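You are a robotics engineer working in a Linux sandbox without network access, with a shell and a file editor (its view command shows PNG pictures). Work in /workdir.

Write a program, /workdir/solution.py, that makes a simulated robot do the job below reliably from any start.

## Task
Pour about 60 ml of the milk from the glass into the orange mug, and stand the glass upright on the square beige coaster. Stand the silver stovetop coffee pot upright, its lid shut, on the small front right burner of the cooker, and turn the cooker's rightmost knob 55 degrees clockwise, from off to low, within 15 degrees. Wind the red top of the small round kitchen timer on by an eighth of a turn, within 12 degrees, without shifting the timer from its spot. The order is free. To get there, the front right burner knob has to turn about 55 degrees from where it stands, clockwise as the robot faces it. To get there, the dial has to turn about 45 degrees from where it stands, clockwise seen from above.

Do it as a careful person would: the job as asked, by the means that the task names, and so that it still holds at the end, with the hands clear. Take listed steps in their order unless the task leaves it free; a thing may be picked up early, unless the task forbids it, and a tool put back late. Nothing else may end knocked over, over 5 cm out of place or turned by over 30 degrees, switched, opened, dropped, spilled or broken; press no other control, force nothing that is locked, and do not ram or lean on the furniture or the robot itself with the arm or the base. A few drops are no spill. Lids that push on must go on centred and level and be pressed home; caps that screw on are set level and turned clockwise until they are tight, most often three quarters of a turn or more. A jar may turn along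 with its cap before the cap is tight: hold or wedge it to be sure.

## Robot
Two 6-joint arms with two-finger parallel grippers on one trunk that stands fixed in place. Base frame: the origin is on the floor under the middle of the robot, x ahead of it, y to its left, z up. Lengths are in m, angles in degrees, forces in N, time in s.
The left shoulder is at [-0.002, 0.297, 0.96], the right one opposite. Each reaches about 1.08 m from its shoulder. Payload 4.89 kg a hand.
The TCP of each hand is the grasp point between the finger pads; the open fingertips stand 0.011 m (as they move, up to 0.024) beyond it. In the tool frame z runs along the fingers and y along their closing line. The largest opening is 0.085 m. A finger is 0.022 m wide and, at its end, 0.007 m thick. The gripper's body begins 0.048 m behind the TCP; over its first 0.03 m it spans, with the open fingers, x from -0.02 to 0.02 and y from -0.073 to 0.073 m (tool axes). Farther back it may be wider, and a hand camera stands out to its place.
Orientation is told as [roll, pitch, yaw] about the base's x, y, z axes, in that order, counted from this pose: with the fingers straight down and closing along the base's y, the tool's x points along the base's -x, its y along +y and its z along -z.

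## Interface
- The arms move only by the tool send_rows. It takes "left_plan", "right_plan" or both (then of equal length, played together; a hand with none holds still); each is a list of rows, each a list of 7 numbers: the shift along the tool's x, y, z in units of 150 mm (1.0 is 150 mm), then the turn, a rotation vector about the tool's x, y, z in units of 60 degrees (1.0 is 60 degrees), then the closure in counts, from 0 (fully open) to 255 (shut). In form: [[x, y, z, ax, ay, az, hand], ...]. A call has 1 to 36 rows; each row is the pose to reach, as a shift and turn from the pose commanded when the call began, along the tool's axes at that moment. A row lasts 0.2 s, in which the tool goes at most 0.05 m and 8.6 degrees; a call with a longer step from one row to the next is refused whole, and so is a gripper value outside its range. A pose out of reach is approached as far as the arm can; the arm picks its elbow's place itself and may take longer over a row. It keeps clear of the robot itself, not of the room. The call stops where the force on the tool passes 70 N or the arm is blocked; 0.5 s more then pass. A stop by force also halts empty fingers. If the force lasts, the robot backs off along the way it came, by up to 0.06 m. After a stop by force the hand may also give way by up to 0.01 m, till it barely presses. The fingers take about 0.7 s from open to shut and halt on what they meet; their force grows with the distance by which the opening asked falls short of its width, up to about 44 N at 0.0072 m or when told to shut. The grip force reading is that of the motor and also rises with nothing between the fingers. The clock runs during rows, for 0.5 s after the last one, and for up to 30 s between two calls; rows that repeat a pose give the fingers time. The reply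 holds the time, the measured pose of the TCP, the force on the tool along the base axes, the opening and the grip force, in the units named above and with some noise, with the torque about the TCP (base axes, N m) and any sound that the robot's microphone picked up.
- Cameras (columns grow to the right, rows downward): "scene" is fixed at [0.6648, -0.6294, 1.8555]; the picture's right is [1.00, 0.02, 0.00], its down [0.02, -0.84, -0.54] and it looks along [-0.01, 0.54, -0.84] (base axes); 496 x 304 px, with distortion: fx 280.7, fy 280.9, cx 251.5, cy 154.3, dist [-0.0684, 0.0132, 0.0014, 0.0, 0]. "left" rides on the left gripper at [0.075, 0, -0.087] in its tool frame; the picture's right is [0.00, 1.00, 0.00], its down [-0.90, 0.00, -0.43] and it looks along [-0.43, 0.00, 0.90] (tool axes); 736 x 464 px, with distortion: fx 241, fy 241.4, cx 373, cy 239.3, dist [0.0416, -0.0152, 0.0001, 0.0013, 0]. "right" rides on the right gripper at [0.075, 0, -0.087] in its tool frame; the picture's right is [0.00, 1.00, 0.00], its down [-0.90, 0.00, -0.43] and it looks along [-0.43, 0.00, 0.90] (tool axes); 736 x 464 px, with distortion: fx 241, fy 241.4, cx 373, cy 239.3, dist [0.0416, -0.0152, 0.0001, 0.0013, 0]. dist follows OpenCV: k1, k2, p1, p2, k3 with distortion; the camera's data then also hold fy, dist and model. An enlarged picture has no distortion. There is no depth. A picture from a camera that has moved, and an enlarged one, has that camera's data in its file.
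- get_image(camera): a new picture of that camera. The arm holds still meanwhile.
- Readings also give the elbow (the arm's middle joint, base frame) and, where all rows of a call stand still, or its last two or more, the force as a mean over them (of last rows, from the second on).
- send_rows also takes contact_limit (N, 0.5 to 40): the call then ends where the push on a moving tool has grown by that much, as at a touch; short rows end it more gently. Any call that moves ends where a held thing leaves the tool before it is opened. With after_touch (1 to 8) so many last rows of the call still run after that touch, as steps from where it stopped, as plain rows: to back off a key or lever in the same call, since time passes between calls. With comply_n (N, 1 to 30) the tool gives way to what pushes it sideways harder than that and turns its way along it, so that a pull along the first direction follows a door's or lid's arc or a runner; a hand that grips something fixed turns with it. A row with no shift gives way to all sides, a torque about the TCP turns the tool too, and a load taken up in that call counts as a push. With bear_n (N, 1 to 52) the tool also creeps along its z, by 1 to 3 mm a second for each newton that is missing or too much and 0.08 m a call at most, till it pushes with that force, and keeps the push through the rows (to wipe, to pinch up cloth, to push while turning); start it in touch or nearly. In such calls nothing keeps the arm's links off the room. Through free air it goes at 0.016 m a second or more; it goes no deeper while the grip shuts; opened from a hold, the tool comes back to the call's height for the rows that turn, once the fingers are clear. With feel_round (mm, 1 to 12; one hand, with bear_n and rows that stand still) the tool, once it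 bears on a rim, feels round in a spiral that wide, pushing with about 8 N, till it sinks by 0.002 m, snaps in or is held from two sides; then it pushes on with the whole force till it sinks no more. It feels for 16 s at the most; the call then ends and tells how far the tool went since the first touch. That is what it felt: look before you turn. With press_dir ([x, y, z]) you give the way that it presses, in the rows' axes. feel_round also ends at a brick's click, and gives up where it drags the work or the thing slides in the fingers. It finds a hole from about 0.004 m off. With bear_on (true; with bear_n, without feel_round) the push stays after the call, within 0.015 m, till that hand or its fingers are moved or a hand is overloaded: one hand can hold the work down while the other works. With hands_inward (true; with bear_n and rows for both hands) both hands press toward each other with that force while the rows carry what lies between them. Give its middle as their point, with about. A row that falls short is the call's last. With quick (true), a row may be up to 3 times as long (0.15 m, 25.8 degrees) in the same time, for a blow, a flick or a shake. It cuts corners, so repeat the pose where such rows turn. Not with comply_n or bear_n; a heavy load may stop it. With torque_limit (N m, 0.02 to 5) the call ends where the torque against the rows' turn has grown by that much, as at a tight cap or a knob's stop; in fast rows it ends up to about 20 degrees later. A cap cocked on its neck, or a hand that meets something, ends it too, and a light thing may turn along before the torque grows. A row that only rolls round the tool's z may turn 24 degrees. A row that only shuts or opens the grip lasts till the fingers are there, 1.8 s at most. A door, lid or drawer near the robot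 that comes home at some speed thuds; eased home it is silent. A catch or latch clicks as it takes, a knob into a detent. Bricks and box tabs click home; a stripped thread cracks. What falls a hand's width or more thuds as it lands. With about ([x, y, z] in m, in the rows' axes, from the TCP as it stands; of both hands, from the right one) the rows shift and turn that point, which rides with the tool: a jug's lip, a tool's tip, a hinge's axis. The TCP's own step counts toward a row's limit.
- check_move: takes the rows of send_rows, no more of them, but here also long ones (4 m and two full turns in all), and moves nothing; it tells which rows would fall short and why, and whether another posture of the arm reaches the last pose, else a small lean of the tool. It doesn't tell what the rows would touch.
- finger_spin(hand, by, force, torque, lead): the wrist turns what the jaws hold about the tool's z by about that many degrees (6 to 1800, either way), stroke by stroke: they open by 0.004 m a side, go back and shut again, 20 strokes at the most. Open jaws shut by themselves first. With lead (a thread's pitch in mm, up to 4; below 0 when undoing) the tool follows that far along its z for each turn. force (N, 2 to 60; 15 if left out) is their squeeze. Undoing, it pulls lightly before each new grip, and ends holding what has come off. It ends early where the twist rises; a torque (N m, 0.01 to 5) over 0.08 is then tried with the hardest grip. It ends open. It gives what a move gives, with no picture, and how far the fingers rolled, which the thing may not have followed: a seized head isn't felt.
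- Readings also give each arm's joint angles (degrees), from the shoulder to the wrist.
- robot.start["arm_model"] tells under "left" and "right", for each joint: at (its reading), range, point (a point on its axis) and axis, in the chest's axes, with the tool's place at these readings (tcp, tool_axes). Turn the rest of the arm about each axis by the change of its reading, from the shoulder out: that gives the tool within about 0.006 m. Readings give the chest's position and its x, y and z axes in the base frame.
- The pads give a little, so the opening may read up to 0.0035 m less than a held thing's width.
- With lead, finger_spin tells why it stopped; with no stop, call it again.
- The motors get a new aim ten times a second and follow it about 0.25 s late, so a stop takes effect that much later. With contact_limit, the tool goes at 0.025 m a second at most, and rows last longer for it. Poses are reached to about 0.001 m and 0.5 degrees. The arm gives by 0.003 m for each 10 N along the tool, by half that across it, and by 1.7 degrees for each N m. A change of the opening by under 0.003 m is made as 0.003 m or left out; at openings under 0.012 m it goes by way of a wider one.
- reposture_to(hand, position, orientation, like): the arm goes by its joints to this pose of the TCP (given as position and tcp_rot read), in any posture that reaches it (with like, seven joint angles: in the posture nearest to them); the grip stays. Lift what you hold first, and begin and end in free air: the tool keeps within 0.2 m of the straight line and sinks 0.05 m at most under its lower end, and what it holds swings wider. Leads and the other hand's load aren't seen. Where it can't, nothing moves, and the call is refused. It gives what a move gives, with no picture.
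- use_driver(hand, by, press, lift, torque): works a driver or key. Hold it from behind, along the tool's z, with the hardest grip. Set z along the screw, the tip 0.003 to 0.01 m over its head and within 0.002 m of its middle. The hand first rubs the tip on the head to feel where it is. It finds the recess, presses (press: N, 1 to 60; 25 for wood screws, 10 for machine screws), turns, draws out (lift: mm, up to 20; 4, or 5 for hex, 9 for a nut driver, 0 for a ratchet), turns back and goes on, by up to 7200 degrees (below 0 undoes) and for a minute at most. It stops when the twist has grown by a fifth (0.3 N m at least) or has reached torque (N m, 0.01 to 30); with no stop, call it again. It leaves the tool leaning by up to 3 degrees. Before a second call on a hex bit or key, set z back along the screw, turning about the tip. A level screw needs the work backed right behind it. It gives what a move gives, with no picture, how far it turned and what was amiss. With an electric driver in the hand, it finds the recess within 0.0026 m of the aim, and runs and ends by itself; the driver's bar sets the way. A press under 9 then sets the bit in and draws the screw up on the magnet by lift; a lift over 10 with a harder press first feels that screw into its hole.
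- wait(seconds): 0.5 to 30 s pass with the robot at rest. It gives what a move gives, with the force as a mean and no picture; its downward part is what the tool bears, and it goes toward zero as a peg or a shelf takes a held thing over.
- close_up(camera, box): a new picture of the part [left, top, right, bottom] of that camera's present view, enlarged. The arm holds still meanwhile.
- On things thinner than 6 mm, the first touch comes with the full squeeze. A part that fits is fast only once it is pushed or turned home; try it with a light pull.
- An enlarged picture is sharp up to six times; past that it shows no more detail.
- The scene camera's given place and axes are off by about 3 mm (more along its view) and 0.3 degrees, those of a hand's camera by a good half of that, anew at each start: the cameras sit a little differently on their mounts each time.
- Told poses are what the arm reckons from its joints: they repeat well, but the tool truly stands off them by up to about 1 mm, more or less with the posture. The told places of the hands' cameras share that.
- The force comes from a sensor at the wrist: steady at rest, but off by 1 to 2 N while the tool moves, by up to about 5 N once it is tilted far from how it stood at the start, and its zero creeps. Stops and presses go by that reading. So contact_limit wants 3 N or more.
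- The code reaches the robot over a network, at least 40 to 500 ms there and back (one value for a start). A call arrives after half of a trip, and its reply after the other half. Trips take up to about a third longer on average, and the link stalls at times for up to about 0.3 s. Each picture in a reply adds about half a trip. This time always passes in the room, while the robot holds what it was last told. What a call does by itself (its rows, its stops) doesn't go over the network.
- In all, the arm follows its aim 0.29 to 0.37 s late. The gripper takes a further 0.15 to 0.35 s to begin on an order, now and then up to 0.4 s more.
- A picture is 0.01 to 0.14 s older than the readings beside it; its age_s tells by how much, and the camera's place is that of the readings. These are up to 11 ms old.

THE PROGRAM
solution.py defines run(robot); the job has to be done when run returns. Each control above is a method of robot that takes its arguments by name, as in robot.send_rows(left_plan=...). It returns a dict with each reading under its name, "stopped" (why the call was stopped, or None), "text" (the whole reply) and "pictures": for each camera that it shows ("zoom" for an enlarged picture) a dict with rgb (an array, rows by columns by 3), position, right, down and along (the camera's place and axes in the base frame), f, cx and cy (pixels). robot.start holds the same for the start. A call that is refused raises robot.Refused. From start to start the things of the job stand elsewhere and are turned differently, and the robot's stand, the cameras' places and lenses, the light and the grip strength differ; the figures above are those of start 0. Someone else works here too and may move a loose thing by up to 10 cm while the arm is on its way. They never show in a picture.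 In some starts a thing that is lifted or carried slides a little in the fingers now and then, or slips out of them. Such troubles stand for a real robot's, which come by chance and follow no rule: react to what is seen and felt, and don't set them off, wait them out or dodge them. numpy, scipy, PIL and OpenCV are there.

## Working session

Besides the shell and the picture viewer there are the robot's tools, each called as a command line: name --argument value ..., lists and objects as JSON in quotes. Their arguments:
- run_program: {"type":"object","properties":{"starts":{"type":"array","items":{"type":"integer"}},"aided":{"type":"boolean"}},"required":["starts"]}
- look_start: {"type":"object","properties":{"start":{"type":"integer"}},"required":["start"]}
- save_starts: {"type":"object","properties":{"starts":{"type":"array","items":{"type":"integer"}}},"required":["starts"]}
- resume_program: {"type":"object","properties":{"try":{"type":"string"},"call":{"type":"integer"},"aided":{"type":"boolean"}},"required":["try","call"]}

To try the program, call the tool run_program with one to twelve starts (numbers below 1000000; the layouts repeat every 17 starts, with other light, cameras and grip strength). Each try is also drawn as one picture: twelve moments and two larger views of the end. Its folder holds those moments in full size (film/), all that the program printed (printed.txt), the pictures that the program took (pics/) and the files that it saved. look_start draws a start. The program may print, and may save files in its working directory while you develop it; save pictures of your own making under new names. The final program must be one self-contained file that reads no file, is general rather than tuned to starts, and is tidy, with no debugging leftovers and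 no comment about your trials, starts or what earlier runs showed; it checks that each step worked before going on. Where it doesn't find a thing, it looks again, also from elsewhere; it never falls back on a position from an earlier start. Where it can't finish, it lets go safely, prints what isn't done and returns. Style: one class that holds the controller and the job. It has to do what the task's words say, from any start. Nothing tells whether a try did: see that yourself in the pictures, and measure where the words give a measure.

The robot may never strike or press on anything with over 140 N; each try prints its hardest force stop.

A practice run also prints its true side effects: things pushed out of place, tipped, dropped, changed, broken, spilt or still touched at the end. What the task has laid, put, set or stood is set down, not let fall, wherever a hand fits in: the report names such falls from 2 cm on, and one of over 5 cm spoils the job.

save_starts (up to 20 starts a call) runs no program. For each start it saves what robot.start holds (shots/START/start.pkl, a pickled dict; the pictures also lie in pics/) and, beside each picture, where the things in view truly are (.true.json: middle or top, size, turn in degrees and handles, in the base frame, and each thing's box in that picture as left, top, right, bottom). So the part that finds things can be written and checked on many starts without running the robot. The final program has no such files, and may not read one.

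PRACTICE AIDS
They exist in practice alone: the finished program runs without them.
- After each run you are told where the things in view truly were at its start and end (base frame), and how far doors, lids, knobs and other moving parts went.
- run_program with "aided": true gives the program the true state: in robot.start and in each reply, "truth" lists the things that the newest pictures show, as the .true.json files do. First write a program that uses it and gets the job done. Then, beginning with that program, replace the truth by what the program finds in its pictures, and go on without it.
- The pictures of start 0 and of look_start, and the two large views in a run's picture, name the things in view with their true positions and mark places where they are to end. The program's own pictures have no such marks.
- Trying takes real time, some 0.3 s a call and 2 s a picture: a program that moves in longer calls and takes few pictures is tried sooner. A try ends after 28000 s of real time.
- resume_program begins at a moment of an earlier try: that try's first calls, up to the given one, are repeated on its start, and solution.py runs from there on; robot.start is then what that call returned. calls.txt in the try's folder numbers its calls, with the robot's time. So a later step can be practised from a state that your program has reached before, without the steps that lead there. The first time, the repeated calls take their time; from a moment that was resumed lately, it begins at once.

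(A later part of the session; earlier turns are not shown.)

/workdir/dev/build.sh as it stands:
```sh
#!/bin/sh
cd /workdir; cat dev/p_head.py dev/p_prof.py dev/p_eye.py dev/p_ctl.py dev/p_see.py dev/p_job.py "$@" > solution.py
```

```bash
cd /workdir; cat dev/x_log.py dev/x_move.py > /tmp/x.py; dev/build.sh /tmp/x.py; python3 dev/fake.py 2>&1 | cut -c1-230
```

```text
0 [] sim 158 cpu 2 way:22 take_pot:l27 set_down_pot:l42 pot:l81.0/ take_glass:r14 set_down_glass:r21 pour:r29 gamma:-80 lift 21 glass:r63.5/ turn_knob:l29 wind_timer:r34 [] []
1 [] sim 149 cpu 1 way:19 take_pot:l16 set_down_pot:l42 pot:l81.0/ take_glass:r14 set_down_glass:r25 pour:r35 gamma:60 lift 15 glass:r63.5/ turn_knob:l34 wind_timer:r46 [] []
2 [] sim 155 cpu 2 way:21 take_pot:l42 set_down_pot:l37 pot:l81.0/ take_glass:r14 set_down_glass:r25 pour:r35 gamma:-70 lift 15 glass:r63.5/ turn_knob:l29 wind_timer:r46 [] []
3 [] sim 156 cpu 2 take_pot:l31 turn_pot:l49 swing:54 pot:l16.0/l81.0/ way:19 set_down_pot:l42 take_glass:r14 set_down_glass:r19 pour:r35 gamma:50 lift 15 glass:r63.5/ turn_knob:l29 wind_timer:r46 [] []
4 [] sim 141 cpu 2 take_pot:l41 set_down_pot:l42 pot:l81.0/ way:20 take_glass:r14 set_down_glass:r21 pour:r20 gamma:-50 lift 15 glass:r63.5/ turn_knob:l29 wind_timer:r41 [] []
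5 [] sim 156 cpu 2 way:17 take_pot:l17 set_down_pot:l41 pot:l81.0/ take_glass:r14 set_down_glass:r21 pour:r35 gamma:-60 lift 15 glass:r63.5/ turn_knob:l22 wind_timer:r46 [] []
6 [] sim 150 cpu 1 way:24 take_pot:l38 set_down_pot:l42 pot:l81.0/ take_glass:r14 set_down_glass:r21 pour:r34 gamma:70 lift 14 glass:r63.5/ turn_knob:l29 wind_timer:r46 [] []
7 [] sim 149 cpu 1 way:25 take_pot:l40 set_down_pot:l42 pot:l81.0/ take_glass:r14 set_down_glass:r21 pour:r36 gamma:60 lift 14 glass:r63.5/ turn_knob:l29 wind_timer:r30 [] []
8 [] sim 153 cpu 1 way:25 take_pot:r19 set_down_pot:r42 pot:r81.0/ take_glass:r14 set_down_glass:r21 pour:r36 gamma:60 lift 14 glass:r63.5/ turn_knob:l29 wind_timer:r46 [] []
9 [] sim 158 cpu 2 take_pot:l39 turn_pot:l39 swing:-112 pot:l16.0/l81.0/ way:24 set_down_pot:l42 take_glass:r22 set_down_glass:r50 pour:r23 gamma:80 lift 27 glass:r65.5/ turn_knob:l29 wind_timer:r46 [] []
10 [] sim 148 cpu 1 way:27 take_pot:l16 set_down_pot:l41 pot:l81.0/ take_glass:r14 set_down_glass:r21 pour:r36 gamma:50 lift 14 glass:r63.5/ turn_knob:l43 wind_timer:r46 [] []
11 [] sim 151 cpu 1 way:23 take_pot:l37 set_down_pot:l42 pot:l81.0/ take_glass:r14 set_down_glass:r21 pour:r35 gamma:70 lift 15 glass:r63.5/ turn_knob:l29 wind_timer:l46 [] []
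12 [] sim 150 cpu 1 way:24 take_pot:l19 set_down_pot:l42 pot:l81.0/ take_glass:r14 set_down_glass:r21 pour:r35 gamma:60 lift 15 glass:r63.5/ turn_knob:l29 wind_timer:r46 [] []
13 [] sim 155 cpu 1 way:20 take_pot:l38 set_down_pot:l42 pot:l81.0/ take_glass:r12 set_down_glass:r21 pour:r35 gamma:-80 lift 15 glass:r63.5/ turn_knob:l26 wind_timer:r46 [] []
14 [] sim 149 cpu 1 way:28 take_pot:l40 set_down_pot:l38 pot:l81.0/ take_glass:r14 set_down_glass:r25 pour:r35 gamma:60 lift 15 glass:r63.5/ turn_knob:l29 wind_timer:r46 [] []
15 [] sim 158 cpu 2 way:13 take_pot:l13 set_down_pot:l42 pot:l81.0/ take_glass:r14 set_down_glass:r21 pour:r36 gamma:-60 lift 14 glass:r63.5/ turn_knob:l29 wind_timer:r46 [] []
16 [] sim 172 cpu 1 way:23 take_pot:l39 turn_pot:l30 swing:-124 pot:l16.0/l81.0/ set_down_pot:l42 take_glass:r14 set_down_glass:r21 pour:r35 gamma:60 lift 15 glass:r63.5/ turn_knob:l29 wind_timer:r33 [] []
```

run_program --starts '[11,14,3,17,27,41]' --aided true

```text
start 11: the program ran to its end; ended at 357 s after 258 calls; force stops 0; side effects: none; picture: runs/016_start11/film.png
truly, at the start (base frame, m): milk glass middle [0.742, -0.479, 0.96], turned -91.0 degrees; mug middle [0.936, -0.179, 0.958], turned 173.0 degrees; coaster middle [0.677, -0.318, 0.913], turned -23.0 degrees; stovetop coffee pot middle [0.866, 0.035, 0.985], turned 13.0 degrees; front right burner top [0.645, 0.28, 0.928], turned -90.0 degrees; front right burner knob middle [1.005, 0.16, 1.05], turned to 0.0 degrees (shut 0.0, open 165.0); dial middle [0.623, -0.006, 0.958], turned to 0.0 degrees (shut 0.0, open 355.0); kitchen timer middle [0.623, -0.006, 0.927], turned -60.0 degrees
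truly, at the end (base frame, m): milk glass middle [0.678, -0.315, 0.967], turned -71.0 degrees; mug middle [0.936, -0.179, 0.958], turned 173.0 degrees; coaster middle [0.677, -0.318, 0.913], turned -23.0 degrees; stovetop coffee pot middle [0.666, 0.293, 1.003], turned 20.0 degrees; front right burner top [0.645, 0.28, 0.928], turned -90.0 degrees; front right burner knob middle [1.005, 0.16, 1.05], turned to 55.9 degrees (shut 0.0, open 165.0); dial middle [0.623, -0.006, 0.958], turned to 45.6 degrees (shut 0.0, open 355.0); kitchen timer middle [0.623, -0.006, 0.927], turned -60.0 degrees; stovetop coffee pot lid middle [0.648, 0.285, 1.083], turned to -0.0 degrees (shut 0.0, open 105.0)
truly, parts that move: front right burner knob turns from 0 (shut) to 165 (open) degrees: 0 at the start, 0 to 55.9 on the way, 55.9 at the end; dial turns from 0 (shut) to 355 (open) degrees: 0 at the start, 0 to 47 on the way, 45.6 at the end; stovetop coffee pot lid turns from 0 (shut) to 105 (open) degrees: -0 at the start, -0 to -0 on the way, -0 at the end; back right burner knob turns from 0 (shut) to 165 (open) degrees: 0 at the start, 0 to 0 on the way, 0 at the end; pan cabinet drawer slides from 0 (shut) to 404 (open) mm: 0 at the start, 0 to 0 on the way, 0 at the end; oven knob turns from 0 (shut) to 240 (open) degrees: 0 at the start, 0 to 0 on the way, 0 at the end; cloves shaker flap turns from 0 (shut) to 130 (open) degrees: -0 at the start, -0 to -0 on the way, -0 at the end; nutmeg shaker flap turns from 0 (shut) to 130 (open) degrees: -0 at the start, -0 to -0 on the way, -0 at the end
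late False
Trouble: something has been moved.
Trouble: something has been moved.
pour az 30 gamma 60 lift 13 onset 55.0 end 70.9 milk 118.6 -> [122.3 114.2 117.4 119.9 119.1] N []
pour az 15 gamma 70 lift 13 onset 54.9 end 70.8 milk 119.1 -> [65.5] N [0 0 0 0]
Trouble: the timer is not where it was.
poured 53.6 of 119 knob 56 wound 47 t 355
The job is done.

start 14: the program ran to its end; ended at 378 s after 279 calls; force stops 0; side effects: none; picture: runs/016_start14/film.png
truly, at the start (base frame, m): milk glass middle [0.807, -0.203, 0.96], turned -103.0 degrees; mug middle [0.825, -0.038, 0.958], turned 155.0 degrees; coaster middle [0.496, -0.386, 0.913], turned 3.0 degrees; stovetop coffee pot middle [0.661, 0.033, 0.985], turned 5.0 degrees; front right burner top [0.595, 0.28, 0.928], turned -90.0 degrees; front right burner knob middle [0.955, 0.16, 1.05], turned to 0.0 degrees (shut 0.0, open 165.0); dial middle [0.533, -0.137, 0.958], turned to 0.0 degrees (shut 0.0, open 355.0); kitchen timer middle [0.533, -0.137, 0.927], turned 119.0 degrees; stovetop coffee pot lid middle [0.642, 0.029, 1.065], turned to -0.0 degrees (shut 0.0, open 105.0)
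truly, at the end (base frame, m): milk glass middle [0.49, -0.377, 0.967], turned -140.0 degrees; mug middle [0.825, -0.038, 0.958], turned 155.0 degrees; coaster middle [0.496, -0.386, 0.913], turned 3.0 degrees; stovetop coffee pot middle [0.617, 0.278, 1.003], turned -1.0 degrees; front right burner top [0.595, 0.28, 0.928], turned -90.0 degrees; front right burner knob middle [0.955, 0.16, 1.05], turned to 49.6 degrees (shut 0.0, open 165.0); dial middle [0.534, -0.137, 0.958], turned to 44.4 degrees (shut 0.0, open 355.0); kitchen timer middle [0.534, -0.137, 0.927], turned 119.0 degrees; stovetop coffee pot lid middle [0.598, 0.277, 1.083], turned to -0.0 degrees (shut 0.0, open 105.0)
truly, parts that move: front right burner knob turns from 0 (shut) to 165 (open) degrees: 0 at the start, 0 to 55.1 on the way, 49.6 at the end; dial turns from 0 (shut) to 355 (open) degrees: 0 at the start, 0 to 47.2 on the way, 44.4 at the end; stovetop coffee pot lid turns from 0 (shut) to 105 (open) degrees: -0 at the start, -0 to -0 on the way, -0 at the end; pan cabinet drawer slides from 0 (shut) to 404 (open) mm: 0 at the start, 0 to 0 on the way, 0 at the end; back right burner knob turns from 0 (shut) to 165 (open) degrees: 0 at the start, 0 to 0 on the way, 0 at the end; oven knob turns from 0 (shut) to 240 (open) degrees: 0 at the start, 0 to 0 on the way, 0 at the end; dill shaker flap turns from 0 (shut) to 130 (open) degrees: -0 at the start, -0 to -0 on the way, -0 at the end
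late False
Trouble: something has been moved.
Trouble: something has been moved.
pour az 24 gamma 50 lift 16 onset 49.5 end 66.1 milk 139.7 -> [138.9 142.2 140.6 138.  139.7] N []
pour az 45 gamma 50 lift 16 onset 49.5 end 66.1 milk 139.7 -> [80.1] N [0 0 0 0]
Trouble: the timer is not where it was.
poured 59.7 of 140 knob 49 wound 45 t 371
The job is done.

start 3: the program ran to its end; ended at 259 s after 375 calls; force stops 0; side effects: none; picture: runs/016_start3/film.png
truly, at the start (base frame, m): milk glass middle [0.624, -0.113, 0.96], turned 28.0 degrees; mug middle [0.792, -0.163, 0.958], turned -17.0 degrees; coaster middle [0.448, -0.411, 0.913], turned 17.0 degrees; stovetop coffee pot middle [0.568, 0.049, 0.985], turned -149.0 degrees; front right burner top [0.545, 0.33, 0.928], turned -90.0 degrees; front right burner knob middle [0.905, 0.21, 1.05], turned to 0.0 degrees (shut 0.0, open 165.0); dial middle [0.471, -0.215, 0.958], turned to 0.0 degrees (shut 0.0, open 355.0); kitchen timer middle [0.471, -0.215, 0.927], turned -29.0 degrees; stovetop coffee pot lid middle [0.583, 0.061, 1.065], turned to -0.0 degrees (shut 0.0, open 105.0); salt shaker middle [0.788, -0.4, 0.944], turned 90.0 degrees
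truly, at the end (base frame, m): milk glass middle [0.493, -0.412, 0.967], turned 12.0 degrees; mug middle [0.792, -0.163, 0.958], turned -17.0 degrees; coaster middle [0.448, -0.411, 0.913], turned 17.0 degrees; stovetop coffee pot middle [0.56, 0.321, 1.003], turned -34.0 degrees; front right burner top [0.545, 0.33, 0.928], turned -90.0 degrees; front right burner knob middle [0.905, 0.21, 1.05], turned to 56.0 degrees (shut 0.0, open 165.0); dial middle [0.472, -0.215, 0.958], turned to 45.8 degrees (shut 0.0, open 355.0); kitchen timer middle [0.472, -0.215, 0.927], turned -30.0 degrees; stovetop coffee pot lid middle [0.543, 0.33, 1.083], turned to -0.0 degrees (shut 0.0, open 105.0)
truly, parts that move: front right burner knob turns from 0 (shut) to 165 (open) degrees: 0 at the start, 0 to 56 on the way, 56 at the end; dial turns from 0 (shut) to 355 (open) degrees: 0 at the start, 0 to 46.9 on the way, 45.8 at the end; stovetop coffee pot lid turns from 0 (shut) to 105 (open) degrees: -0 at the start, -0 to -0 on the way, -0 at the end; pan cabinet drawer slides from 0 (shut) to 404 (open) mm: 0 at the start, 0 to 0 on the way, 0 at the end; back right burner knob turns from 0 (shut) to 165 (open) degrees: 0 at the start, 0 to 0 on the way, 0 at the end; oven knob turns from 0 (shut) to 240 (open) degrees: 0 at the start, 0 to 0 on the way, 0 at the end; cloves shaker flap turns from 0 (shut) to 130 (open) degrees: -0 at the start, -0 to -0 on the way, -0 at the end
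late True
Trouble: the pot is not where it was.
Trouble: the glass is not where it was.
pour az 23 gamma 40 lift 16 onset 48.4 end 65.2 milk 143.5 -> [143.9 143.1 143.9 141.4 143.1] N []
pour az 20 gamma 50 lift 17 onset 48.5 end 65.3 milk 143.1 -> [83.2] N [0 0 0 0]
Trouble: the timer is not where it was.
poured 59.9 of 143 knob 55 wound 47 t 257
Not done: the glass is not on the coaster.

start 17: the program ran to its end; ended at 478 s after 379 calls; force stops 0; side effects: none; picture: runs/016_start17/film.png
truly, at the start (base frame, m): milk glass middle [0.96, -0.265, 0.96], turned 173.0 degrees; mug middle [0.956, -0.074, 0.958], turned -154.0 degrees; coaster middle [0.732, -0.392, 0.913], turned 144.0 degrees; stovetop coffee pot middle [0.757, 0.025, 0.985], turned 54.0 degrees; front right burner top [0.645, 0.28, 0.928], turned -90.0 degrees; front right burner knob middle [1.005, 0.16, 1.05], turned to 0.0 degrees (shut 0.0, open 165.0); dial middle [0.691, -0.279, 0.958], turned to 0.0 degrees (shut 0.0, open 355.0); kitchen timer middle [0.691, -0.279, 0.927], turned -5.0 degrees
truly, at the end (base frame, m): milk glass middle [0.731, -0.384, 0.967], turned 140.0 degrees; mug middle [0.956, -0.074, 0.958], turned -154.0 degrees; coaster middle [0.732, -0.392, 0.913], turned 144.0 degrees; stovetop coffee pot middle [0.66, 0.29, 1.003], turned 33.0 degrees; front right burner top [0.645, 0.28, 0.928], turned -90.0 degrees; front right burner knob middle [1.005, 0.16, 1.05], turned to 55.8 degrees (shut 0.0, open 165.0); dial middle [0.693, -0.279, 0.958], turned to 43.5 degrees (shut 0.0, open 355.0); kitchen timer middle [0.693, -0.279, 0.927], turned -7.0 degrees; stovetop coffee pot lid middle [0.645, 0.278, 1.083], turned to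 -0.0 degrees (shut 0.0, open 105.0)
truly, parts that move: front right burner knob turns from 0 (shut) to 165 (open) degrees: 0 at the start, 0 to 55.8 on the way, 55.8 at the end; dial turns from 0 (shut) to 355 (open) degrees: 0 at the start, 0 to 45.1 on the way, 43.5 at the end; stovetop coffee pot lid turns from 0 (shut) to 105 (open) degrees: -0 at the start, -0 to -0 on the way, -0 at the end; pan cabinet drawer slides from 0 (shut) to 404 (open) mm: 0 at the start, 0 to 0 on the way, 0 at the end; back right burner knob turns from 0 (shut) to 165 (open) degrees: 0 at the start, 0 to 0 on the way, 0 at the end; oven knob turns from 0 (shut) to 240 (open) degrees: 0 at the start, 0 to 0 on the way, 0 at the end; cloves shaker flap turns from 0 (shut) to 130 (open) degrees: -0 at the start, -0 to -0 on the way, -0 at the end; nutmeg shaker flap turns from 0 (shut) to 130 (open) degrees: -0 at the start, -0 to -0 on the way, -0 at the end
late False
Trouble: something has been moved.
Trouble: something has been moved.
pour az 17 gamma 70 lift 38 onset 47.4 end 64.5 milk 146.9 -> [149.  142.2 149.  144.8] N []
pour az 21 gamma 80 lift 42 onset 47.4 end 64.5 milk 146.9 -> [149.  142.2 149.  144.8] N [0 0]
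pour az 21 gamma 80 lift 39 onset 47.4 end 64.5 milk 146.9 -> [] N [0 0 0 0]
Trouble: the glass is not where it was.
Trouble: the timer is not where it was.
poured 63.3 of 147 knob 56 wound 44 t 476
The job is done.

start 27: the program ran to its end; ended at 277 s after 268 calls; force stops 0; side effects: none; picture: runs/016_start27/film.png
truly, at the start (base frame, m): milk glass middle [0.722, -0.254, 0.96], turned -16.0 degrees; mug middle [0.727, 0.042, 0.958], turned 120.0 degrees; coaster middle [0.568, -0.451, 0.913], turned -141.0 degrees; stovetop coffee pot middle [0.49, 0.061, 0.985], turned -125.0 degrees; front right burner top [0.545, 0.33, 0.928], turned -90.0 degrees; front right burner knob middle [0.905, 0.21, 1.05], turned to 0.0 degrees (shut 0.0, open 165.0); dial middle [0.453, -0.107, 0.958], turned to 0.0 degrees (shut 0.0, open 355.0); kitchen timer middle [0.453, -0.107, 0.927], turned 11.0 degrees; stovetop coffee pot lid middle [0.5, 0.078, 1.065], turned to -0.0 degrees (shut 0.0, open 105.0)
truly, at the end (base frame, m): milk glass middle [0.572, -0.454, 0.967], turned -37.0 degrees; mug middle [0.727, 0.042, 0.958], turned 120.0 degrees; coaster middle [0.568, -0.451, 0.913], turned -141.0 degrees; stovetop coffee pot middle [0.553, 0.314, 1.003], turned -66.0 degrees; front right burner top [0.545, 0.33, 0.928], turned -90.0 degrees; front right burner knob middle [0.905, 0.21, 1.05], turned to 56.2 degrees (shut 0.0, open 165.0); dial middle [0.452, -0.108, 0.958], turned to 45.7 degrees (shut 0.0, open 355.0); kitchen timer middle [0.452, -0.108, 0.927], turned 11.0 degrees; stovetop coffee pot lid middle [0.543, 0.33, 1.083], turned to -0.0 degrees (shut 0.0, open 105.0)
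truly, parts that move: front right burner knob turns from 0 (shut) to 165 (open) degrees: 0 at the start, 0 to 56.2 on the way, 56.2 at the end; dial turns from 0 (shut) to 355 (open) degrees: 0 at the start, 0 to 47 on the way, 45.7 at the end; stovetop coffee pot lid turns from 0 (shut) to 105 (open) degrees: -0 at the start, -0 to -0 on the way, -0 at the end; back right burner knob turns from 0 (shut) to 165 (open) degrees: 0 at the start, 0 to 0 on the way, 0 at the end; oven knob turns from 0 (shut) to 240 (open) degrees: 0 at the start, 0 to 0 on the way, 0 at the end; pan cabinet drawer slides from 0 (shut) to 404 (open) mm: 0 at the start, 0 to 0 on the way, 0 at the end
late False
Trouble: something has been moved.
Trouble: something has been moved.
pour az 29 gamma 60 lift 13 onset 54.7 end 70.6 milk 119.9 -> [119.9 119.9 121.5 119.9 121.5] N []
pour az 43 gamma 50 lift 13 onset 54.7 end 70.6 milk 119.9 -> [60.9] N [0 0 0 0]
Trouble: the timer is not where it was.
poured 62.0 of 120 knob 56 wound 47 t 276
The job is done.

start 41: the program ran to its end; ended at 287 s after 275 calls; force stops 0; side effects: none; picture: runs/016_start41/film.png
truly, at the start (base frame, m): milk glass middle [0.812, -0.161, 0.96], turned -160.0 degrees; mug middle [0.842, 0.014, 0.958], turned 163.0 degrees; coaster middle [0.609, -0.267, 0.913], turned 180.0 degrees; stovetop coffee pot middle [0.677, 0.071, 0.985], turned 1.0 degrees; front right burner top [0.645, 0.33, 0.928], turned -90.0 degrees; front right burner knob middle [1.005, 0.21, 1.05], turned to 0.0 degrees (shut 0.0, open 165.0); dial middle [0.581, -0.129, 0.958], turned to 0.0 degrees (shut 0.0, open 355.0); kitchen timer middle [0.581, -0.129, 0.927], turned 101.0 degrees; stovetop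 coffee pot lid middle [0.658, 0.069, 1.065], turned to -0.0 degrees (shut 0.0, open 105.0)
truly, at the end (base frame, m): milk glass middle [0.612, -0.264, 0.967], turned -166.0 degrees; mug middle [0.842, 0.014, 0.958], turned 163.0 degrees; coaster middle [0.609, -0.267, 0.913], turned 180.0 degrees; stovetop coffee pot middle [0.663, 0.337, 1.003], turned 18.0 degrees; front right burner top [0.645, 0.33, 0.928], turned -90.0 degrees; front right burner knob middle [1.005, 0.21, 1.05], turned to 55.9 degrees (shut 0.0, open 165.0); dial middle [0.58, -0.129, 0.958], turned to 45.7 degrees (shut 0.0, open 355.0); kitchen timer middle [0.58, -0.129, 0.927], turned 100.0 degrees; stovetop coffee pot lid middle [0.645, 0.329, 1.083], turned to -0.0 degrees (shut 0.0, open 105.0)
truly, parts that move: front right burner knob turns from 0 (shut) to 165 (open) degrees: 0 at the start, 0 to 56 on the way, 55.9 at the end; dial turns from 0 (shut) to 355 (open) degrees: 0 at the start, 0 to 47.1 on the way, 45.7 at the end; stovetop coffee pot lid turns from 0 (shut) to 105 (open) degrees: -0 at the start, -0 to -0 on the way, -0 at the end; pan cabinet drawer slides from 0 (shut) to 404 (open) mm: 0 at the start, 0 to 0 on the way, 0 at the end; back right burner knob turns from 0 (shut) to 165 (open) degrees: 0 at the start, 0 to 0 on the way, 0 at the end; oven knob turns from 0 (shut) to 240 (open) degrees: 0 at the start, 0 to 0 on the way, 0 at the end
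late False
Trouble: something has been moved.
Trouble: something has been moved.
pour az 28 gamma 70 lift 32 onset 47.1 end 64.3 milk 147.7 -> [148.1 149.  146.4 147.3 147.3] N []
pour az 28 gamma 60 lift 19 onset 47.2 end 64.4 milk 147.3 -> [] N [0 0 0 0]
Trouble: the timer is not where it was.
poured 57.9 of 147 knob 55 wound 47 t 286
The job is done.
```

```bash
cd /workdir; grep -A48 "FALSIFY coaster" runs/016_start3/log.txt | cut -c1-140; grep "==" runs/016_start3/log.txt
```

```text
#202 t148 FALSIFY coaster [ 0.044 -0.001  0.   ]
#204 t150 load glass  0.0624 [ 0.611 -0.352  0.954] yaw 6 err [ 2.6  1.6 -0.1] tilt 0 [81.6]
#210 t150 inspect coaster 0.29 [ 0.629 -0.444  0.91 ] yaw 52 err [180.7 -33.2   0. ] [0.29 0.06 0.  ]
#213 t150 inspect coaster 0.28 [ 0.625 -0.45   0.91 ] yaw -38 err [177. -39.   0.] [0.28 0.04 0.  ]
#215 t150 inspect coaster 0.48 [ 0.452 -0.412  0.91 ] yaw 16 err [ 3.6 -1.1  0. ] [0.45 0.48]
#215 t150 watch False 1.1s
#217 t155 load glass  0.0624 [ 0.495 -0.41   0.947] yaw -15 err [2.4 0.6 0.2] tilt 0 [83.2]
#223 t155 inspect coaster 0.45 [ 0.448 -0.406  0.91 ] yaw 16 err [0.2 5.3 0. ] [0.34 0.   0.45]
#223 t155 watch False 0.7s
   #224 t158.7 ['stopped in row 10 (right hand): the force on the tool change']
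#227 t162 spot glass True 0.5 [ 0.498 -0.413  0.917] yaw -15 err [ 4.8 -0.9  0. ] far 0.50 [83.2]
#235 t168 inspect coaster 0.2 [ 0.497 -0.379  0.91 ] yaw 33 err [49.4 32.   0. ] [0.17 0.2  0.12]
#238 t168 inspect coaster 0.23 [ 0.483 -0.398  0.91 ] yaw 19 err [35.4 13.3  0. ] [0.23 0.23 0.23]
#241 t168 inspect coaster 0.25 [ 0.497 -0.379  0.91 ] yaw 33 err [49.4 31.8  0. ] [0.23 0.25 0.19]
#241 t168 watch False 1.1s
#241 t168 == turn_knob
#244 t177 knob 0.8 (0.0, array([ 2.4, -0.5, -4.2]))
   #248 t185.7 ['heard: click']
#251 t190 knob 55.0 (56.0, array([ 5. ,  6.4, -3.4]))
#259 t196 inspect coaster 0.22 [ 0.497 -0.379  0.91 ] yaw 33 err [49.4 32.   0. ] [0.2  0.22 0.12]
#262 t196 inspect coaster 0.23 [ 0.479 -0.397  0.91 ] yaw 23 err [30.6 13.7  0. ] [0.23 0.23 0.19]
#265 t196 inspect coaster 0.34 [ 0.449 -0.409  0.91 ] yaw 17 err [1.4 2.1 0. ] [0.22 0.29 0.34]
#265 t196 watch False 1.1s
#265 t196 == wind_timer
#265 t196 FALSIFY timer [0.04  0.066 0.   ]
#267 t200 spot timer False 0.07 [ 0.511 -0.148  0.91 ] yaw 0 err [40.5 66.9  0. ] far 0.15 
#267 t200 RECOVER
#274 t203 inspect timer 0.87 [ 0.471 -0.214  0.91 ] yaw 0 err [-0.3  1.2  0. ] [0.78 0.87 0.5 ]
#277 t203 inspect timer 0.0 [ 0.497 -0.162  0.91 ] yaw 0 err [26.2 52.7  0. ] [0. 0. 0.]
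#280 t203 inspect coaster 0.2 [ 0.498 -0.379  0.91 ] yaw 33 err [49.5 32.1  0. ] [0.18 0.2  0.11]
#283 t203 inspect coaster 0.23 [ 0.484 -0.397  0.91 ] yaw 19 err [35.5 13.6  0. ] [0.23 0.23 0.19]
#286 t203 inspect coaster 0.35 [ 0.45 -0.41  0.91] yaw 20 err [1.8 1.4 0. ] [0.21 0.3  0.35]
#286 t203 watch True 1.4s
#289 t203 inspect timer 0.86 [ 0.471 -0.214  0.91 ] yaw 0 err [-0.3  1.2  0. ] [0.8  0.86 0.51]
#292 t203 inspect mug 0.86 [ 0.773 -0.156  0.91 ] yaw -18 err [0.  1.5 0. ] dyaw -1 [0.83 0.86 0.81]
#295 t203 inspect pot 0.89 [0.547 0.332 0.928] yaw 43 err [ 2.3 -0.1  0. ] dyaw 77 [0.89 0.48 0.69]
#298 t203 inspect glass 0.6 [ 0.494 -0.411  0.917] yaw -15 err [0.8 0.8 0. ] [0.37 0.55 0.6 ]
#301 t203 inspect coaster 0.23 [ 0.484 -0.397  0.91 ] yaw 19 err [35.5 13.6  0. ] [0.17 0.23 0.14]
#303 t203 inspect shaker 0.59 [ 0.788 -0.398  0.91 ] yaw 0 err [0.4 2.4 0. ] [0.48 0.59]
#311 t210 inspect coaster 0.25 [ 0.483 -0.397  0.91 ] yaw 19 err [35.3 13.6  0. ] [0.24 0.22 0.25]
#314 t210 inspect coaster 0.25 [ 0.498 -0.379  0.91 ] yaw 33 err [49.5 32.1  0. ] [0.23 0.25 0.19]
#317 t210 inspect coaster 0.2 [ 0.498 -0.379  0.91 ] yaw 33 err [49.6 32.2  0. ] [0.17 0.2  0.11]
#325 t216 inspect coaster 0.17 [0.949 0.087 0.91 ] yaw -4 err [501.4 498.3   0. ] [0.09 0.17 0.06]
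#328 t216 inspect coaster 0.23 [ 0.869 -0.08   0.91 ] yaw -53 err [421.4 331.1   0. ] [0.   0.23 0.  ]
#331 t216 inspect coaster 0.23 [ 0.87 -0.08  0.91] yaw 36 err [421.6 330.8   0. ] [0.   0.23 0.  ]
#339 t223 inspect coaster 0.23 [0.586 0.088 0.91 ] yaw 3 err [138.4 498.8   0. ] [0.11 0.23 0.05]
#347 t229 inspect coaster 0.52 [ 0.448 -0.409  0.91 ] yaw 17 err [-0.4  1.6  0. ] [0.4  0.52 0.36]
#349 t234 == wind_timer
#351 t236 spot timer True 0.87 [ 0.471 -0.215  0.91 ] yaw 0 err [-0.5  0.   0. ] far 0.87 
#31 t3 == place_pot
#60 t16 == serve_milk
#93 t35 == place_pot
#156 t100 == serve_milk
#241 t168 == turn_knob
#265 t196 == wind_timer
#349 t234 == wind_timer
```

```bash
cd /workdir; grep -A62 "FALSIFY mug" runs/016_start17/log.txt | grep -v "inspect shaker" | cut -c1-140; grep -h "load pot" runs/016*/log.txt | cut -c1-130; grep -h "load glass slid" runs/016*/log.txt | cut -c1-130
```

```text
#151 t184 FALSIFY mug [-0.031 -0.079  0.   ]
#151 t184 plan pour az 17 gamma 70 lift 38 onset 47.4 end 64.5
#153 t187 load glass  0.0621 [ 0.923 -0.297  0.971] yaw -2 err [1.7 0.1 7.1] TILT 1 tilt 0 [144.8]
#159 t187 inspect mug 0.78 [ 0.976 -0.065  0.91 ] yaw -153 err [2.7 0.7 0. ] dyaw 1 [0.66 0.73 0.78]
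#162 t187 inspect mug 0.19 [ 0.946 -0.134  0.91 ] yaw 118 err [-27.4 -68.2   0. ] dyaw -88 [0.17 0.1  0.19]
#162 t187 watch True 0.9s
#162 t187 plan pour az 21 gamma 80 lift 42 onset 47.4 end 64.5
#164 t197 load glass  0.0621 [ 0.997 -0.213  0.97 ] yaw 1 err [2.2 0.9 6.8] TILT 1 tilt 0 [144.8]
#174 t197 watch False 0.9s
#175 t197 spot mug True 0.69 [ 0.975 -0.066  0.91 ] yaw -153 err [ 1.  -0.4  0. ] dyaw 1 far 0.69 
#178 t212 load glass slid 0.0624 [ 0.994 -0.177  0.998] yaw 5 err [ 5.9 -1.3 23.4] TILT 37 tilt 37 [144.8]
#181 t212 watch False 0.5s
#181 t212 plan pour az 21 gamma 80 lift 39 onset 47.4 end 64.5
#183 t218 load glass  0.0624 [ 0.995 -0.214  0.965] yaw 2 err [ 5.4 -0.4 -1.1] TILT 2 tilt 0 [144.8]
#186 t218 watch False 0.5s
#187 t218 spot mug True 0.69 [ 0.975 -0.066  0.91 ] yaw -153 err [ 1.  -0.6  0. ] dyaw 1 far 0.69 
#190 t228 load glass  0.0624 [ 0.987 -0.168  1.005] yaw 4 err [ 5.8 -1.6 22.8] TILT 38 tilt 37 [144.8]
#193 t228 watch False 0.6s
#196 t244 load glass  0.0624 [ 0.995 -0.214  0.965] yaw 2 err [ 5.2  0.6 -1. ] TILT 2 tilt 0 []
#196 t244 FALSIFY coaster [ 0.008 -0.078  0.   ]
#198 t248 load glass  0.0624 [ 0.829 -0.381  0.952] yaw -16 err [ 5.6 -1.6 -1. ] TILT 2 tilt 0 []
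#204 t248 inspect coaster 0.39 [ 0.731 -0.397  0.91 ] yaw -38 err [-1.2 -5.3  0. ] [0.39 0.   0.31]
#207 t248 inspect coaster 0.35 [ 0.735 -0.4    0.91 ] yaw 54 err [ 2.7 -7.7  0. ] [0.35 0.   0.29]
#210 t248 inspect coaster 0.21 [ 0.859 -0.489  0.91 ] yaw -26 err [127.3 -96.5   0. ] [0.21 0.08 0.  ]
#210 t248 watch False 1.1s
#212 t260 load glass slid 0.0624 [ 0.737 -0.471  0.952] yaw -25 err [ 1.9 -2.2  4.3] TILT 2 tilt 3 []
#218 t260 inspect coaster 0.27 [ 0.746 -0.575  0.91 ] yaw -37 err [  14.4 -183.3    0. ] [0.27 0.04 0.  ]
#221 t260 inspect coaster 0.26 [ 0.746 -0.578  0.91 ] yaw -36 err [  13.9 -186.1    0. ] [0.26 0.14 0.  ]
#223 t260 inspect coaster 0.38 [ 0.816 -0.61   0.91 ] yaw -9 err [  84.  -218.5    0. ] [0.38 0.  ]
#223 t260 watch False 1.0s
#225 t270 load glass  0.0624 [ 0.738 -0.471  0.947] yaw -25 err [ 2.3 -1.8  6.1] TILT 5 tilt 0 []
#231 t270 inspect coaster 0.28 [ 0.751 -0.568  0.91 ] yaw -14 err [  19.1 -176.5    0. ] [0.28 0.   0.  ]
#234 t270 inspect coaster 0.24 [ 0.743 -0.581  0.91 ] yaw -26 err [  10.7 -189.     0. ] [0.24 0.14 0.  ]
#236 t270 inspect coaster 0.28 [ 0.817 -0.602  0.91 ] yaw -18 err [  84.8 -209.7    0. ] [0.28 0.  ]
#236 t270 watch False 1.0s
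   #237 t281.9 ['stopped in row 9 (right hand): the force on the tool changed']
#240 t286 spot glass False 0.21 [ 0.739 -0.472  0.917] yaw -25 err [25.   2.1 10. ] TILT 8 far 0.35 []
#240 t286 RECOVER
#248 t293 inspect glass 0.5 [ 0.711 -0.48   0.917] yaw 0 err [-3.3 -6.3 10. ] TILT 8 [0.49 0.38 0.5 ]
#251 t293 inspect glass 0.22 [ 0.725 -0.485  0.917] yaw -25 err [ 10.8 -11.   10. ] TILT 8 [0.16 0.14 0.22]
#254 t293 inspect coaster 0.71 [ 0.73  -0.393  0.91 ] yaw -35 err [-1.6 -1.3  0. ] [0.42 0.71 0.54]
#257 t293 inspect coaster 0.04 [ 0.724 -0.486  0.91 ] yaw -42 err [ -7.5 -93.6   0. ] [0.04 0.03 0.  ]
#257 t293 watch True 1.1s
#260 t293 inspect timer 0.89 [ 0.689 -0.28   0.91 ] yaw 0 err [-1.7 -1.4  0. ] [0.85 0.87 0.89]
#263 t293 inspect mug 0.82 [ 0.968 -0.068  0.91 ] yaw -152 err [-5.  -2.7  0. ] dyaw 2 [0.65 0.82 0.75]
#266 t293 inspect pot 0.86 [0.645 0.279 0.928] yaw 91 err [ 0.5 -1.   0. ] dyaw 58 [0.86 0.86 0.82]
#269 t293 inspect glass 0.51 [ 0.71  -0.48   0.917] yaw 0 err [-3.6 -6.3 10. ] TILT 8 [0.47 0.37 0.51]
#272 t293 inspect coaster 0.71 [ 0.73  -0.394  0.91 ] yaw -34 err [-1.6 -1.7  0. ] [0.42 0.71 0.54]
#275 t293 == serve_milk
#275 t293 take glass right 0.0635
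#280 t323 watch False 0.6s
#281 t323 spot glass True 0.42 [ 0.715 -0.474  0.917] yaw 0 err [ 0.7  0.  10. ] TILT 8 far 0.42 [84.]
#283 t328 spot glass True 0.33 [ 0.715 -0.474  0.917] yaw 0 err [ 1.2 -0.4 10. ] TILT 8 far 0.33 [83.2]
#286 t334 spot glass True 0.36 [ 0.71  -0.479  0.917] yaw 0 err [-3.7 -5.1 10. ] TILT 8 far 0.36 [9.3]
#289 t339 load glass slid 0.0643 [ 0.718 -0.481  0.911] yaw 0 err [ -1.1  -6.3 -27.3] TILT 7 tilt 8 [9.3]
#291 t343 load glass  0.0643 [ 0.731 -0.394  0.947] yaw 25 err [ -3.1  -7.8 -29.1] TILT 6 tilt 0 [9.3]
#297 t343 inspect coaster 0.34 [ 0.633 -0.36   0.91 ] yaw 4 err [-99.1  31.9   0. ] [0.   0.   0.34]
#300 t343 inspect coaster 0.35 [ 0.632 -0.358  0.91 ] yaw 11 err [-100.5   34.2    0. ] [0.   0.   0.35]
#303 t343 inspect coaster 0.18 [ 0.726 -0.362  0.91 ] yaw 3 err [-5.6 30.   0. ] [0.18 0.   0.09]
#103 t118 load pot  0.0808 [0.849 0.029 0.95 ] yaw 14 err [ 0.5 -1.5 -0.4] dyaw -0 tilt 0 
#104 t122 load pot  0.0808 [0.728 0.184 0.96 ] yaw 18 err [ 2.1 -2.   0.5] dyaw 1 tilt 0 
#108 t127 load pot  0.0808 [0.649 0.286 0.968] yaw 20 err [ 1.2 -1.3  0.4] dyaw 1 tilt 0 
#106 t110 load pot  0.0796 [0.641 0.029 0.95 ] yaw 5 err [-1.2 -0.9  0.7] dyaw 0 tilt 0 
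#107 t113 load pot  0.0796 [0.618 0.153 0.959] yaw 2 err [-0.7 -1.2  0.3] dyaw 0 tilt 0 
#111 t118 load pot  0.0796 [0.596 0.278 0.968] yaw -0 err [-0.9 -1.4  0. ] dyaw -0 tilt 0 
#120 t133 load pot  0.08 [0.747 0.008 0.95 ] yaw 55 err [ 0.5 -0.3  0.7] dyaw 2 tilt 0 
#121 t136 load pot  0.08 [0.69  0.157 0.96 ] yaw 44 err [ 0.3 -0.8  0.1] dyaw 2 tilt 0 
#125 t141 load pot  0.08 [0.644 0.279 0.968] yaw 35 err [ 0.3 -1.   0.8] dyaw 2 tilt 0 
#111 t88 load pot  0.0799 [0.503 0.077 0.95 ] yaw -128 err [ 0.9 -1.   0.2] dyaw -3 tilt 0 
#112 t91 load pot  0.0799 [0.525 0.209 0.959] yaw -98 err [1.7 0.  0.1] dyaw -4 tilt 0 
#116 t94 load pot  0.0799 [0.546 0.332 0.969] yaw -70 err [1.8 0.4 0.7] dyaw -4 tilt 0 
#139 t81 load pot  0.078 [0.589 0.056 0.95 ] yaw -100 err [ 0.5 -1.4 -0.2] dyaw -5 tilt 0 
#140 t84 load pot  0.078 [0.567 0.209 0.96 ] yaw -67 err [ 1.  -1.   0.3] dyaw -5 tilt 0 
#144 t87 load pot  0.0768 [0.549 0.331 0.968] yaw -40 err [ 1.5 -0.2  1.5] dyaw -6 TILT 3 tilt 0 
#111 t85 load pot  0.0808 [0.661 0.071 0.951] yaw 1 err [ 0.7 -0.5  0.7] dyaw 0 tilt 0 
#112 t88 load pot  0.0804 [0.652 0.206 0.959] yaw 11 err [ 0.7 -0.5  1. ] dyaw 2 TILT 1 tilt 0 
#116 t92 load pot  0.0804 [0.646 0.331 0.968] yaw 20 err [ 1.6 -0.2  0.4] dyaw 2 TILT 1 tilt 0 
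#178 t212 load glass slid 0.0624 [ 0.994 -0.177  0.998] yaw 5 err [ 5.9 -1.3 23.4] TILT 37 tilt 37 [144.8]
#212 t260 load glass slid 0.0624 [ 0.737 -0.471  0.952] yaw -25 err [ 1.9 -2.2  4.3] TILT 2 tilt 3 []
#289 t339 load glass slid 0.0643 [ 0.718 -0.481  0.911] yaw 0 err [ -1.1  -6.3 -27.3] TILT 7 tilt 8 [9.3]
```

```bash
cd /workdir; python3 - <<'E'
import re,glob,collections,numpy as np
D=collections.defaultdict(list)
for f in sorted(glob.glob('runs/01[2-6]*/log.txt')):
    for l in open(f):
        m=re.match(r'#(\d+) t\d+ inspect (\w+) ([\d.]+) .*? err \[(.*?)\].*\[([\d. ]+)\]$',l.strip())
        if m:
            e=np.hypot(*np.array(m.group(4).split(),float)[:2]); s=np.sort(np.array(m.group(5).split(),float))[::-1]
            D[m.group(2),'true' if e<12 else 'near' if e<25 else 'FALSE'].append((round(s[:2].sum(),2),s.tolist(),f.split('/')[1],m.group(1),round(e)))
for k in sorted(D):
    v=sorted(D[k]); print(k,len(v))
    if k[1]=='true': print('    low',[(x[0],x[1]) for x in v if x[1][0]<0.55][:14])
    else:
        for x in v[-4:]: print('   ',x)
E
```

```text
('coaster', 'FALSE') 147
    (np.float64(0.52), [0.32, 0.2, 0.06], '014_start14', '433', 559)
    (np.float64(0.54), [0.35, 0.19, 0.05], '014_start14', '436', 538)
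    (np.float64(0.54), [0.35, 0.19, 0.07], '014_start14', '336', 535)
    (np.float64(0.57), [0.39, 0.18], '012_start37', '138', 144)
('coaster', 'near') 10
    (np.float64(0.37), [0.27, 0.1, 0.0], '014_start14', '253', 22)
    (np.float64(0.39), [0.39, 0.0, 0.0], '014_start14', '175', 23)
    (np.float64(0.61), [0.39, 0.22], '012_start49', '74', 16)
    (np.float64(0.75), [0.48, 0.27, 0.0], '014_start14', '172', 15)
('coaster', 'true') 154
    low [(np.float64(0.31), [0.31, 0.0, 0.0]), (np.float64(0.35), [0.29, 0.06, 0.0]), (np.float64(0.38), [0.31, 0.07, 0.0]), (np.float64(0.4), [0.32, 0.08, 0.0]), (np.float64(0.53), [0.38, 0.15]), (np.float64(0.54), [0.33, 0.21]), (np.float64(0.54), [0.5, 0.04]), (np.float64(0.55), [0.5, 0.05]), (np.float64(0.56), [0.38, 0.18, 0.12]), (np.float64(0.58), [0.35, 0.23, 0.22]), (np.float64(0.62), [0.32, 0.3, 0.22]), (np.float64(0.63), [0.34, 0.29, 0.22]), (np.float64(0.64), [0.34, 0.3, 0.0]), (np.float64(0.64), [0.35, 0.29, 0.0])]
('glass', 'FALSE') 15
    (np.float64(0.56), [0.3, 0.26, 0.23], '014_start3', '22', 332)
    (np.float64(0.56), [0.3, 0.26, 0.24], '016_start3', '22', 331)
    (np.float64(0.58), [0.31, 0.27, 0.18], '014_start3', '25', 313)
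    (np.float64(0.58), [0.31, 0.27, 0.18], '016_start3', '25', 313)
('glass', 'near') 2
    (np.float64(0.38), [0.22, 0.16, 0.14], '016_start17', '251', 15)
    (np.float64(0.4), [0.25, 0.15, 0.11], '014_start5', '72', 13)
('glass', 'true') 102
    low [(np.float64(0.98), [0.51, 0.47, 0.37]), (np.float64(0.99), [0.5, 0.49, 0.38]), (np.float64(1.05), [0.53, 0.52, 0.5])]
('mug', 'FALSE') 12
    (np.float64(0.36), [0.19, 0.17, 0.1], '016_start17', '162', 73)
    (np.float64(0.4), [0.23, 0.17, 0.11], '016_start11', '145', 83)
    (np.float64(0.41), [0.27, 0.14, 0.0], '014_start11', '162', 98)
    (np.float64(0.47), [0.29, 0.18, 0.0], '014_start8', '148', 66)
('mug', 'true') 101
    low []
('pot', 'FALSE') 58
    (np.float64(0.75), [0.6, 0.15, 0.0], '014_start11', '420', 377)
    (np.float64(0.75), [0.6, 0.15, 0.0], '014_start11', '423', 377)
    (np.float64(0.75), [0.6, 0.15, 0.0], '014_start11', '490', 377)
    (np.float64(1.01), [0.69, 0.32, 0.05], '012_start51', '19', 312)
('pot', 'near') 5
    (np.float64(0.28), [0.14, 0.14, 0.1], '016_start11', '36', 22)
    (np.float64(0.31), [0.24, 0.07, 0.02], '016_start14', '37', 25)
    (np.float64(0.32), [0.25, 0.07, 0.02], '014_start14', '37', 25)
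    (np.float64(0.36), [0.21, 0.15, 0.07], '016_start41', '37', 20)
('pot', 'true') 93
    low [(np.float64(1.06), [0.54, 0.52, 0.48])]
('shaker', 'FALSE') 53
    (np.float64(0.42), [0.21, 0.21, 0.09], '014_start8', '156', 141)
    (np.float64(0.42), [0.28, 0.14, 0.09], '014_start8', '160', 134)
    (np.float64(0.43), [0.24, 0.19], '014_start11', '171', 66)
    (np.float64(0.63), [0.35, 0.28], '014_start11', '169', 33)
('shaker', 'true') 58
    low [(np.float64(0.27), [0.27]), (np.float64(0.38), [0.24, 0.14]), (np.float64(0.94), [0.5, 0.44]), (np.float64(0.95), [0.52, 0.43, 0.36]), (np.float64(0.96), [0.53, 0.43, 0.36]), (np.float64(0.98), [0.53, 0.45, 0.37]), (np.float64(0.98), [0.53, 0.45, 0.37]), (np.float64(0.98), [0.53, 0.45, 0.38]), (np.float64(1.02), [0.52, 0.5, 0.49]), (np.float64(1.03), [0.52, 0.51, 0.49]), (np.float64(1.03), [0.52, 0.51, 0.51]), (np.float64(1.04), [0.52, 0.52, 0.48]), (np.float64(1.04), [0.53, 0.51, 0.49]), (np.float64(1.05), [0.53, 0.52, 0.51])]
('timer', 'FALSE') 10
    (np.float64(0.1), [0.1, 0.0, 0.0], '014_start14', '229', 41)
    (np.float64(0.1), [0.1, 0.0, 0.0], '016_start14', '225', 41)
    (np.float64(0.2), [0.2], '013_start54', '109', 135)
    (np.float64(0.41), [0.27, 0.14, 0.05], '014_start11', '375', 27)
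('timer', 'near') 3
    (np.float64(0.31), [0.21, 0.1, 0.0], '016_start11', '219', 24)
    (np.float64(0.44), [0.23, 0.21, 0.16], '014_start5', '263', 22)
    (np.float64(0.5), [0.29, 0.21, 0.1], '014_start8', '233', 20)
('timer', 'true') 101
    low []
```

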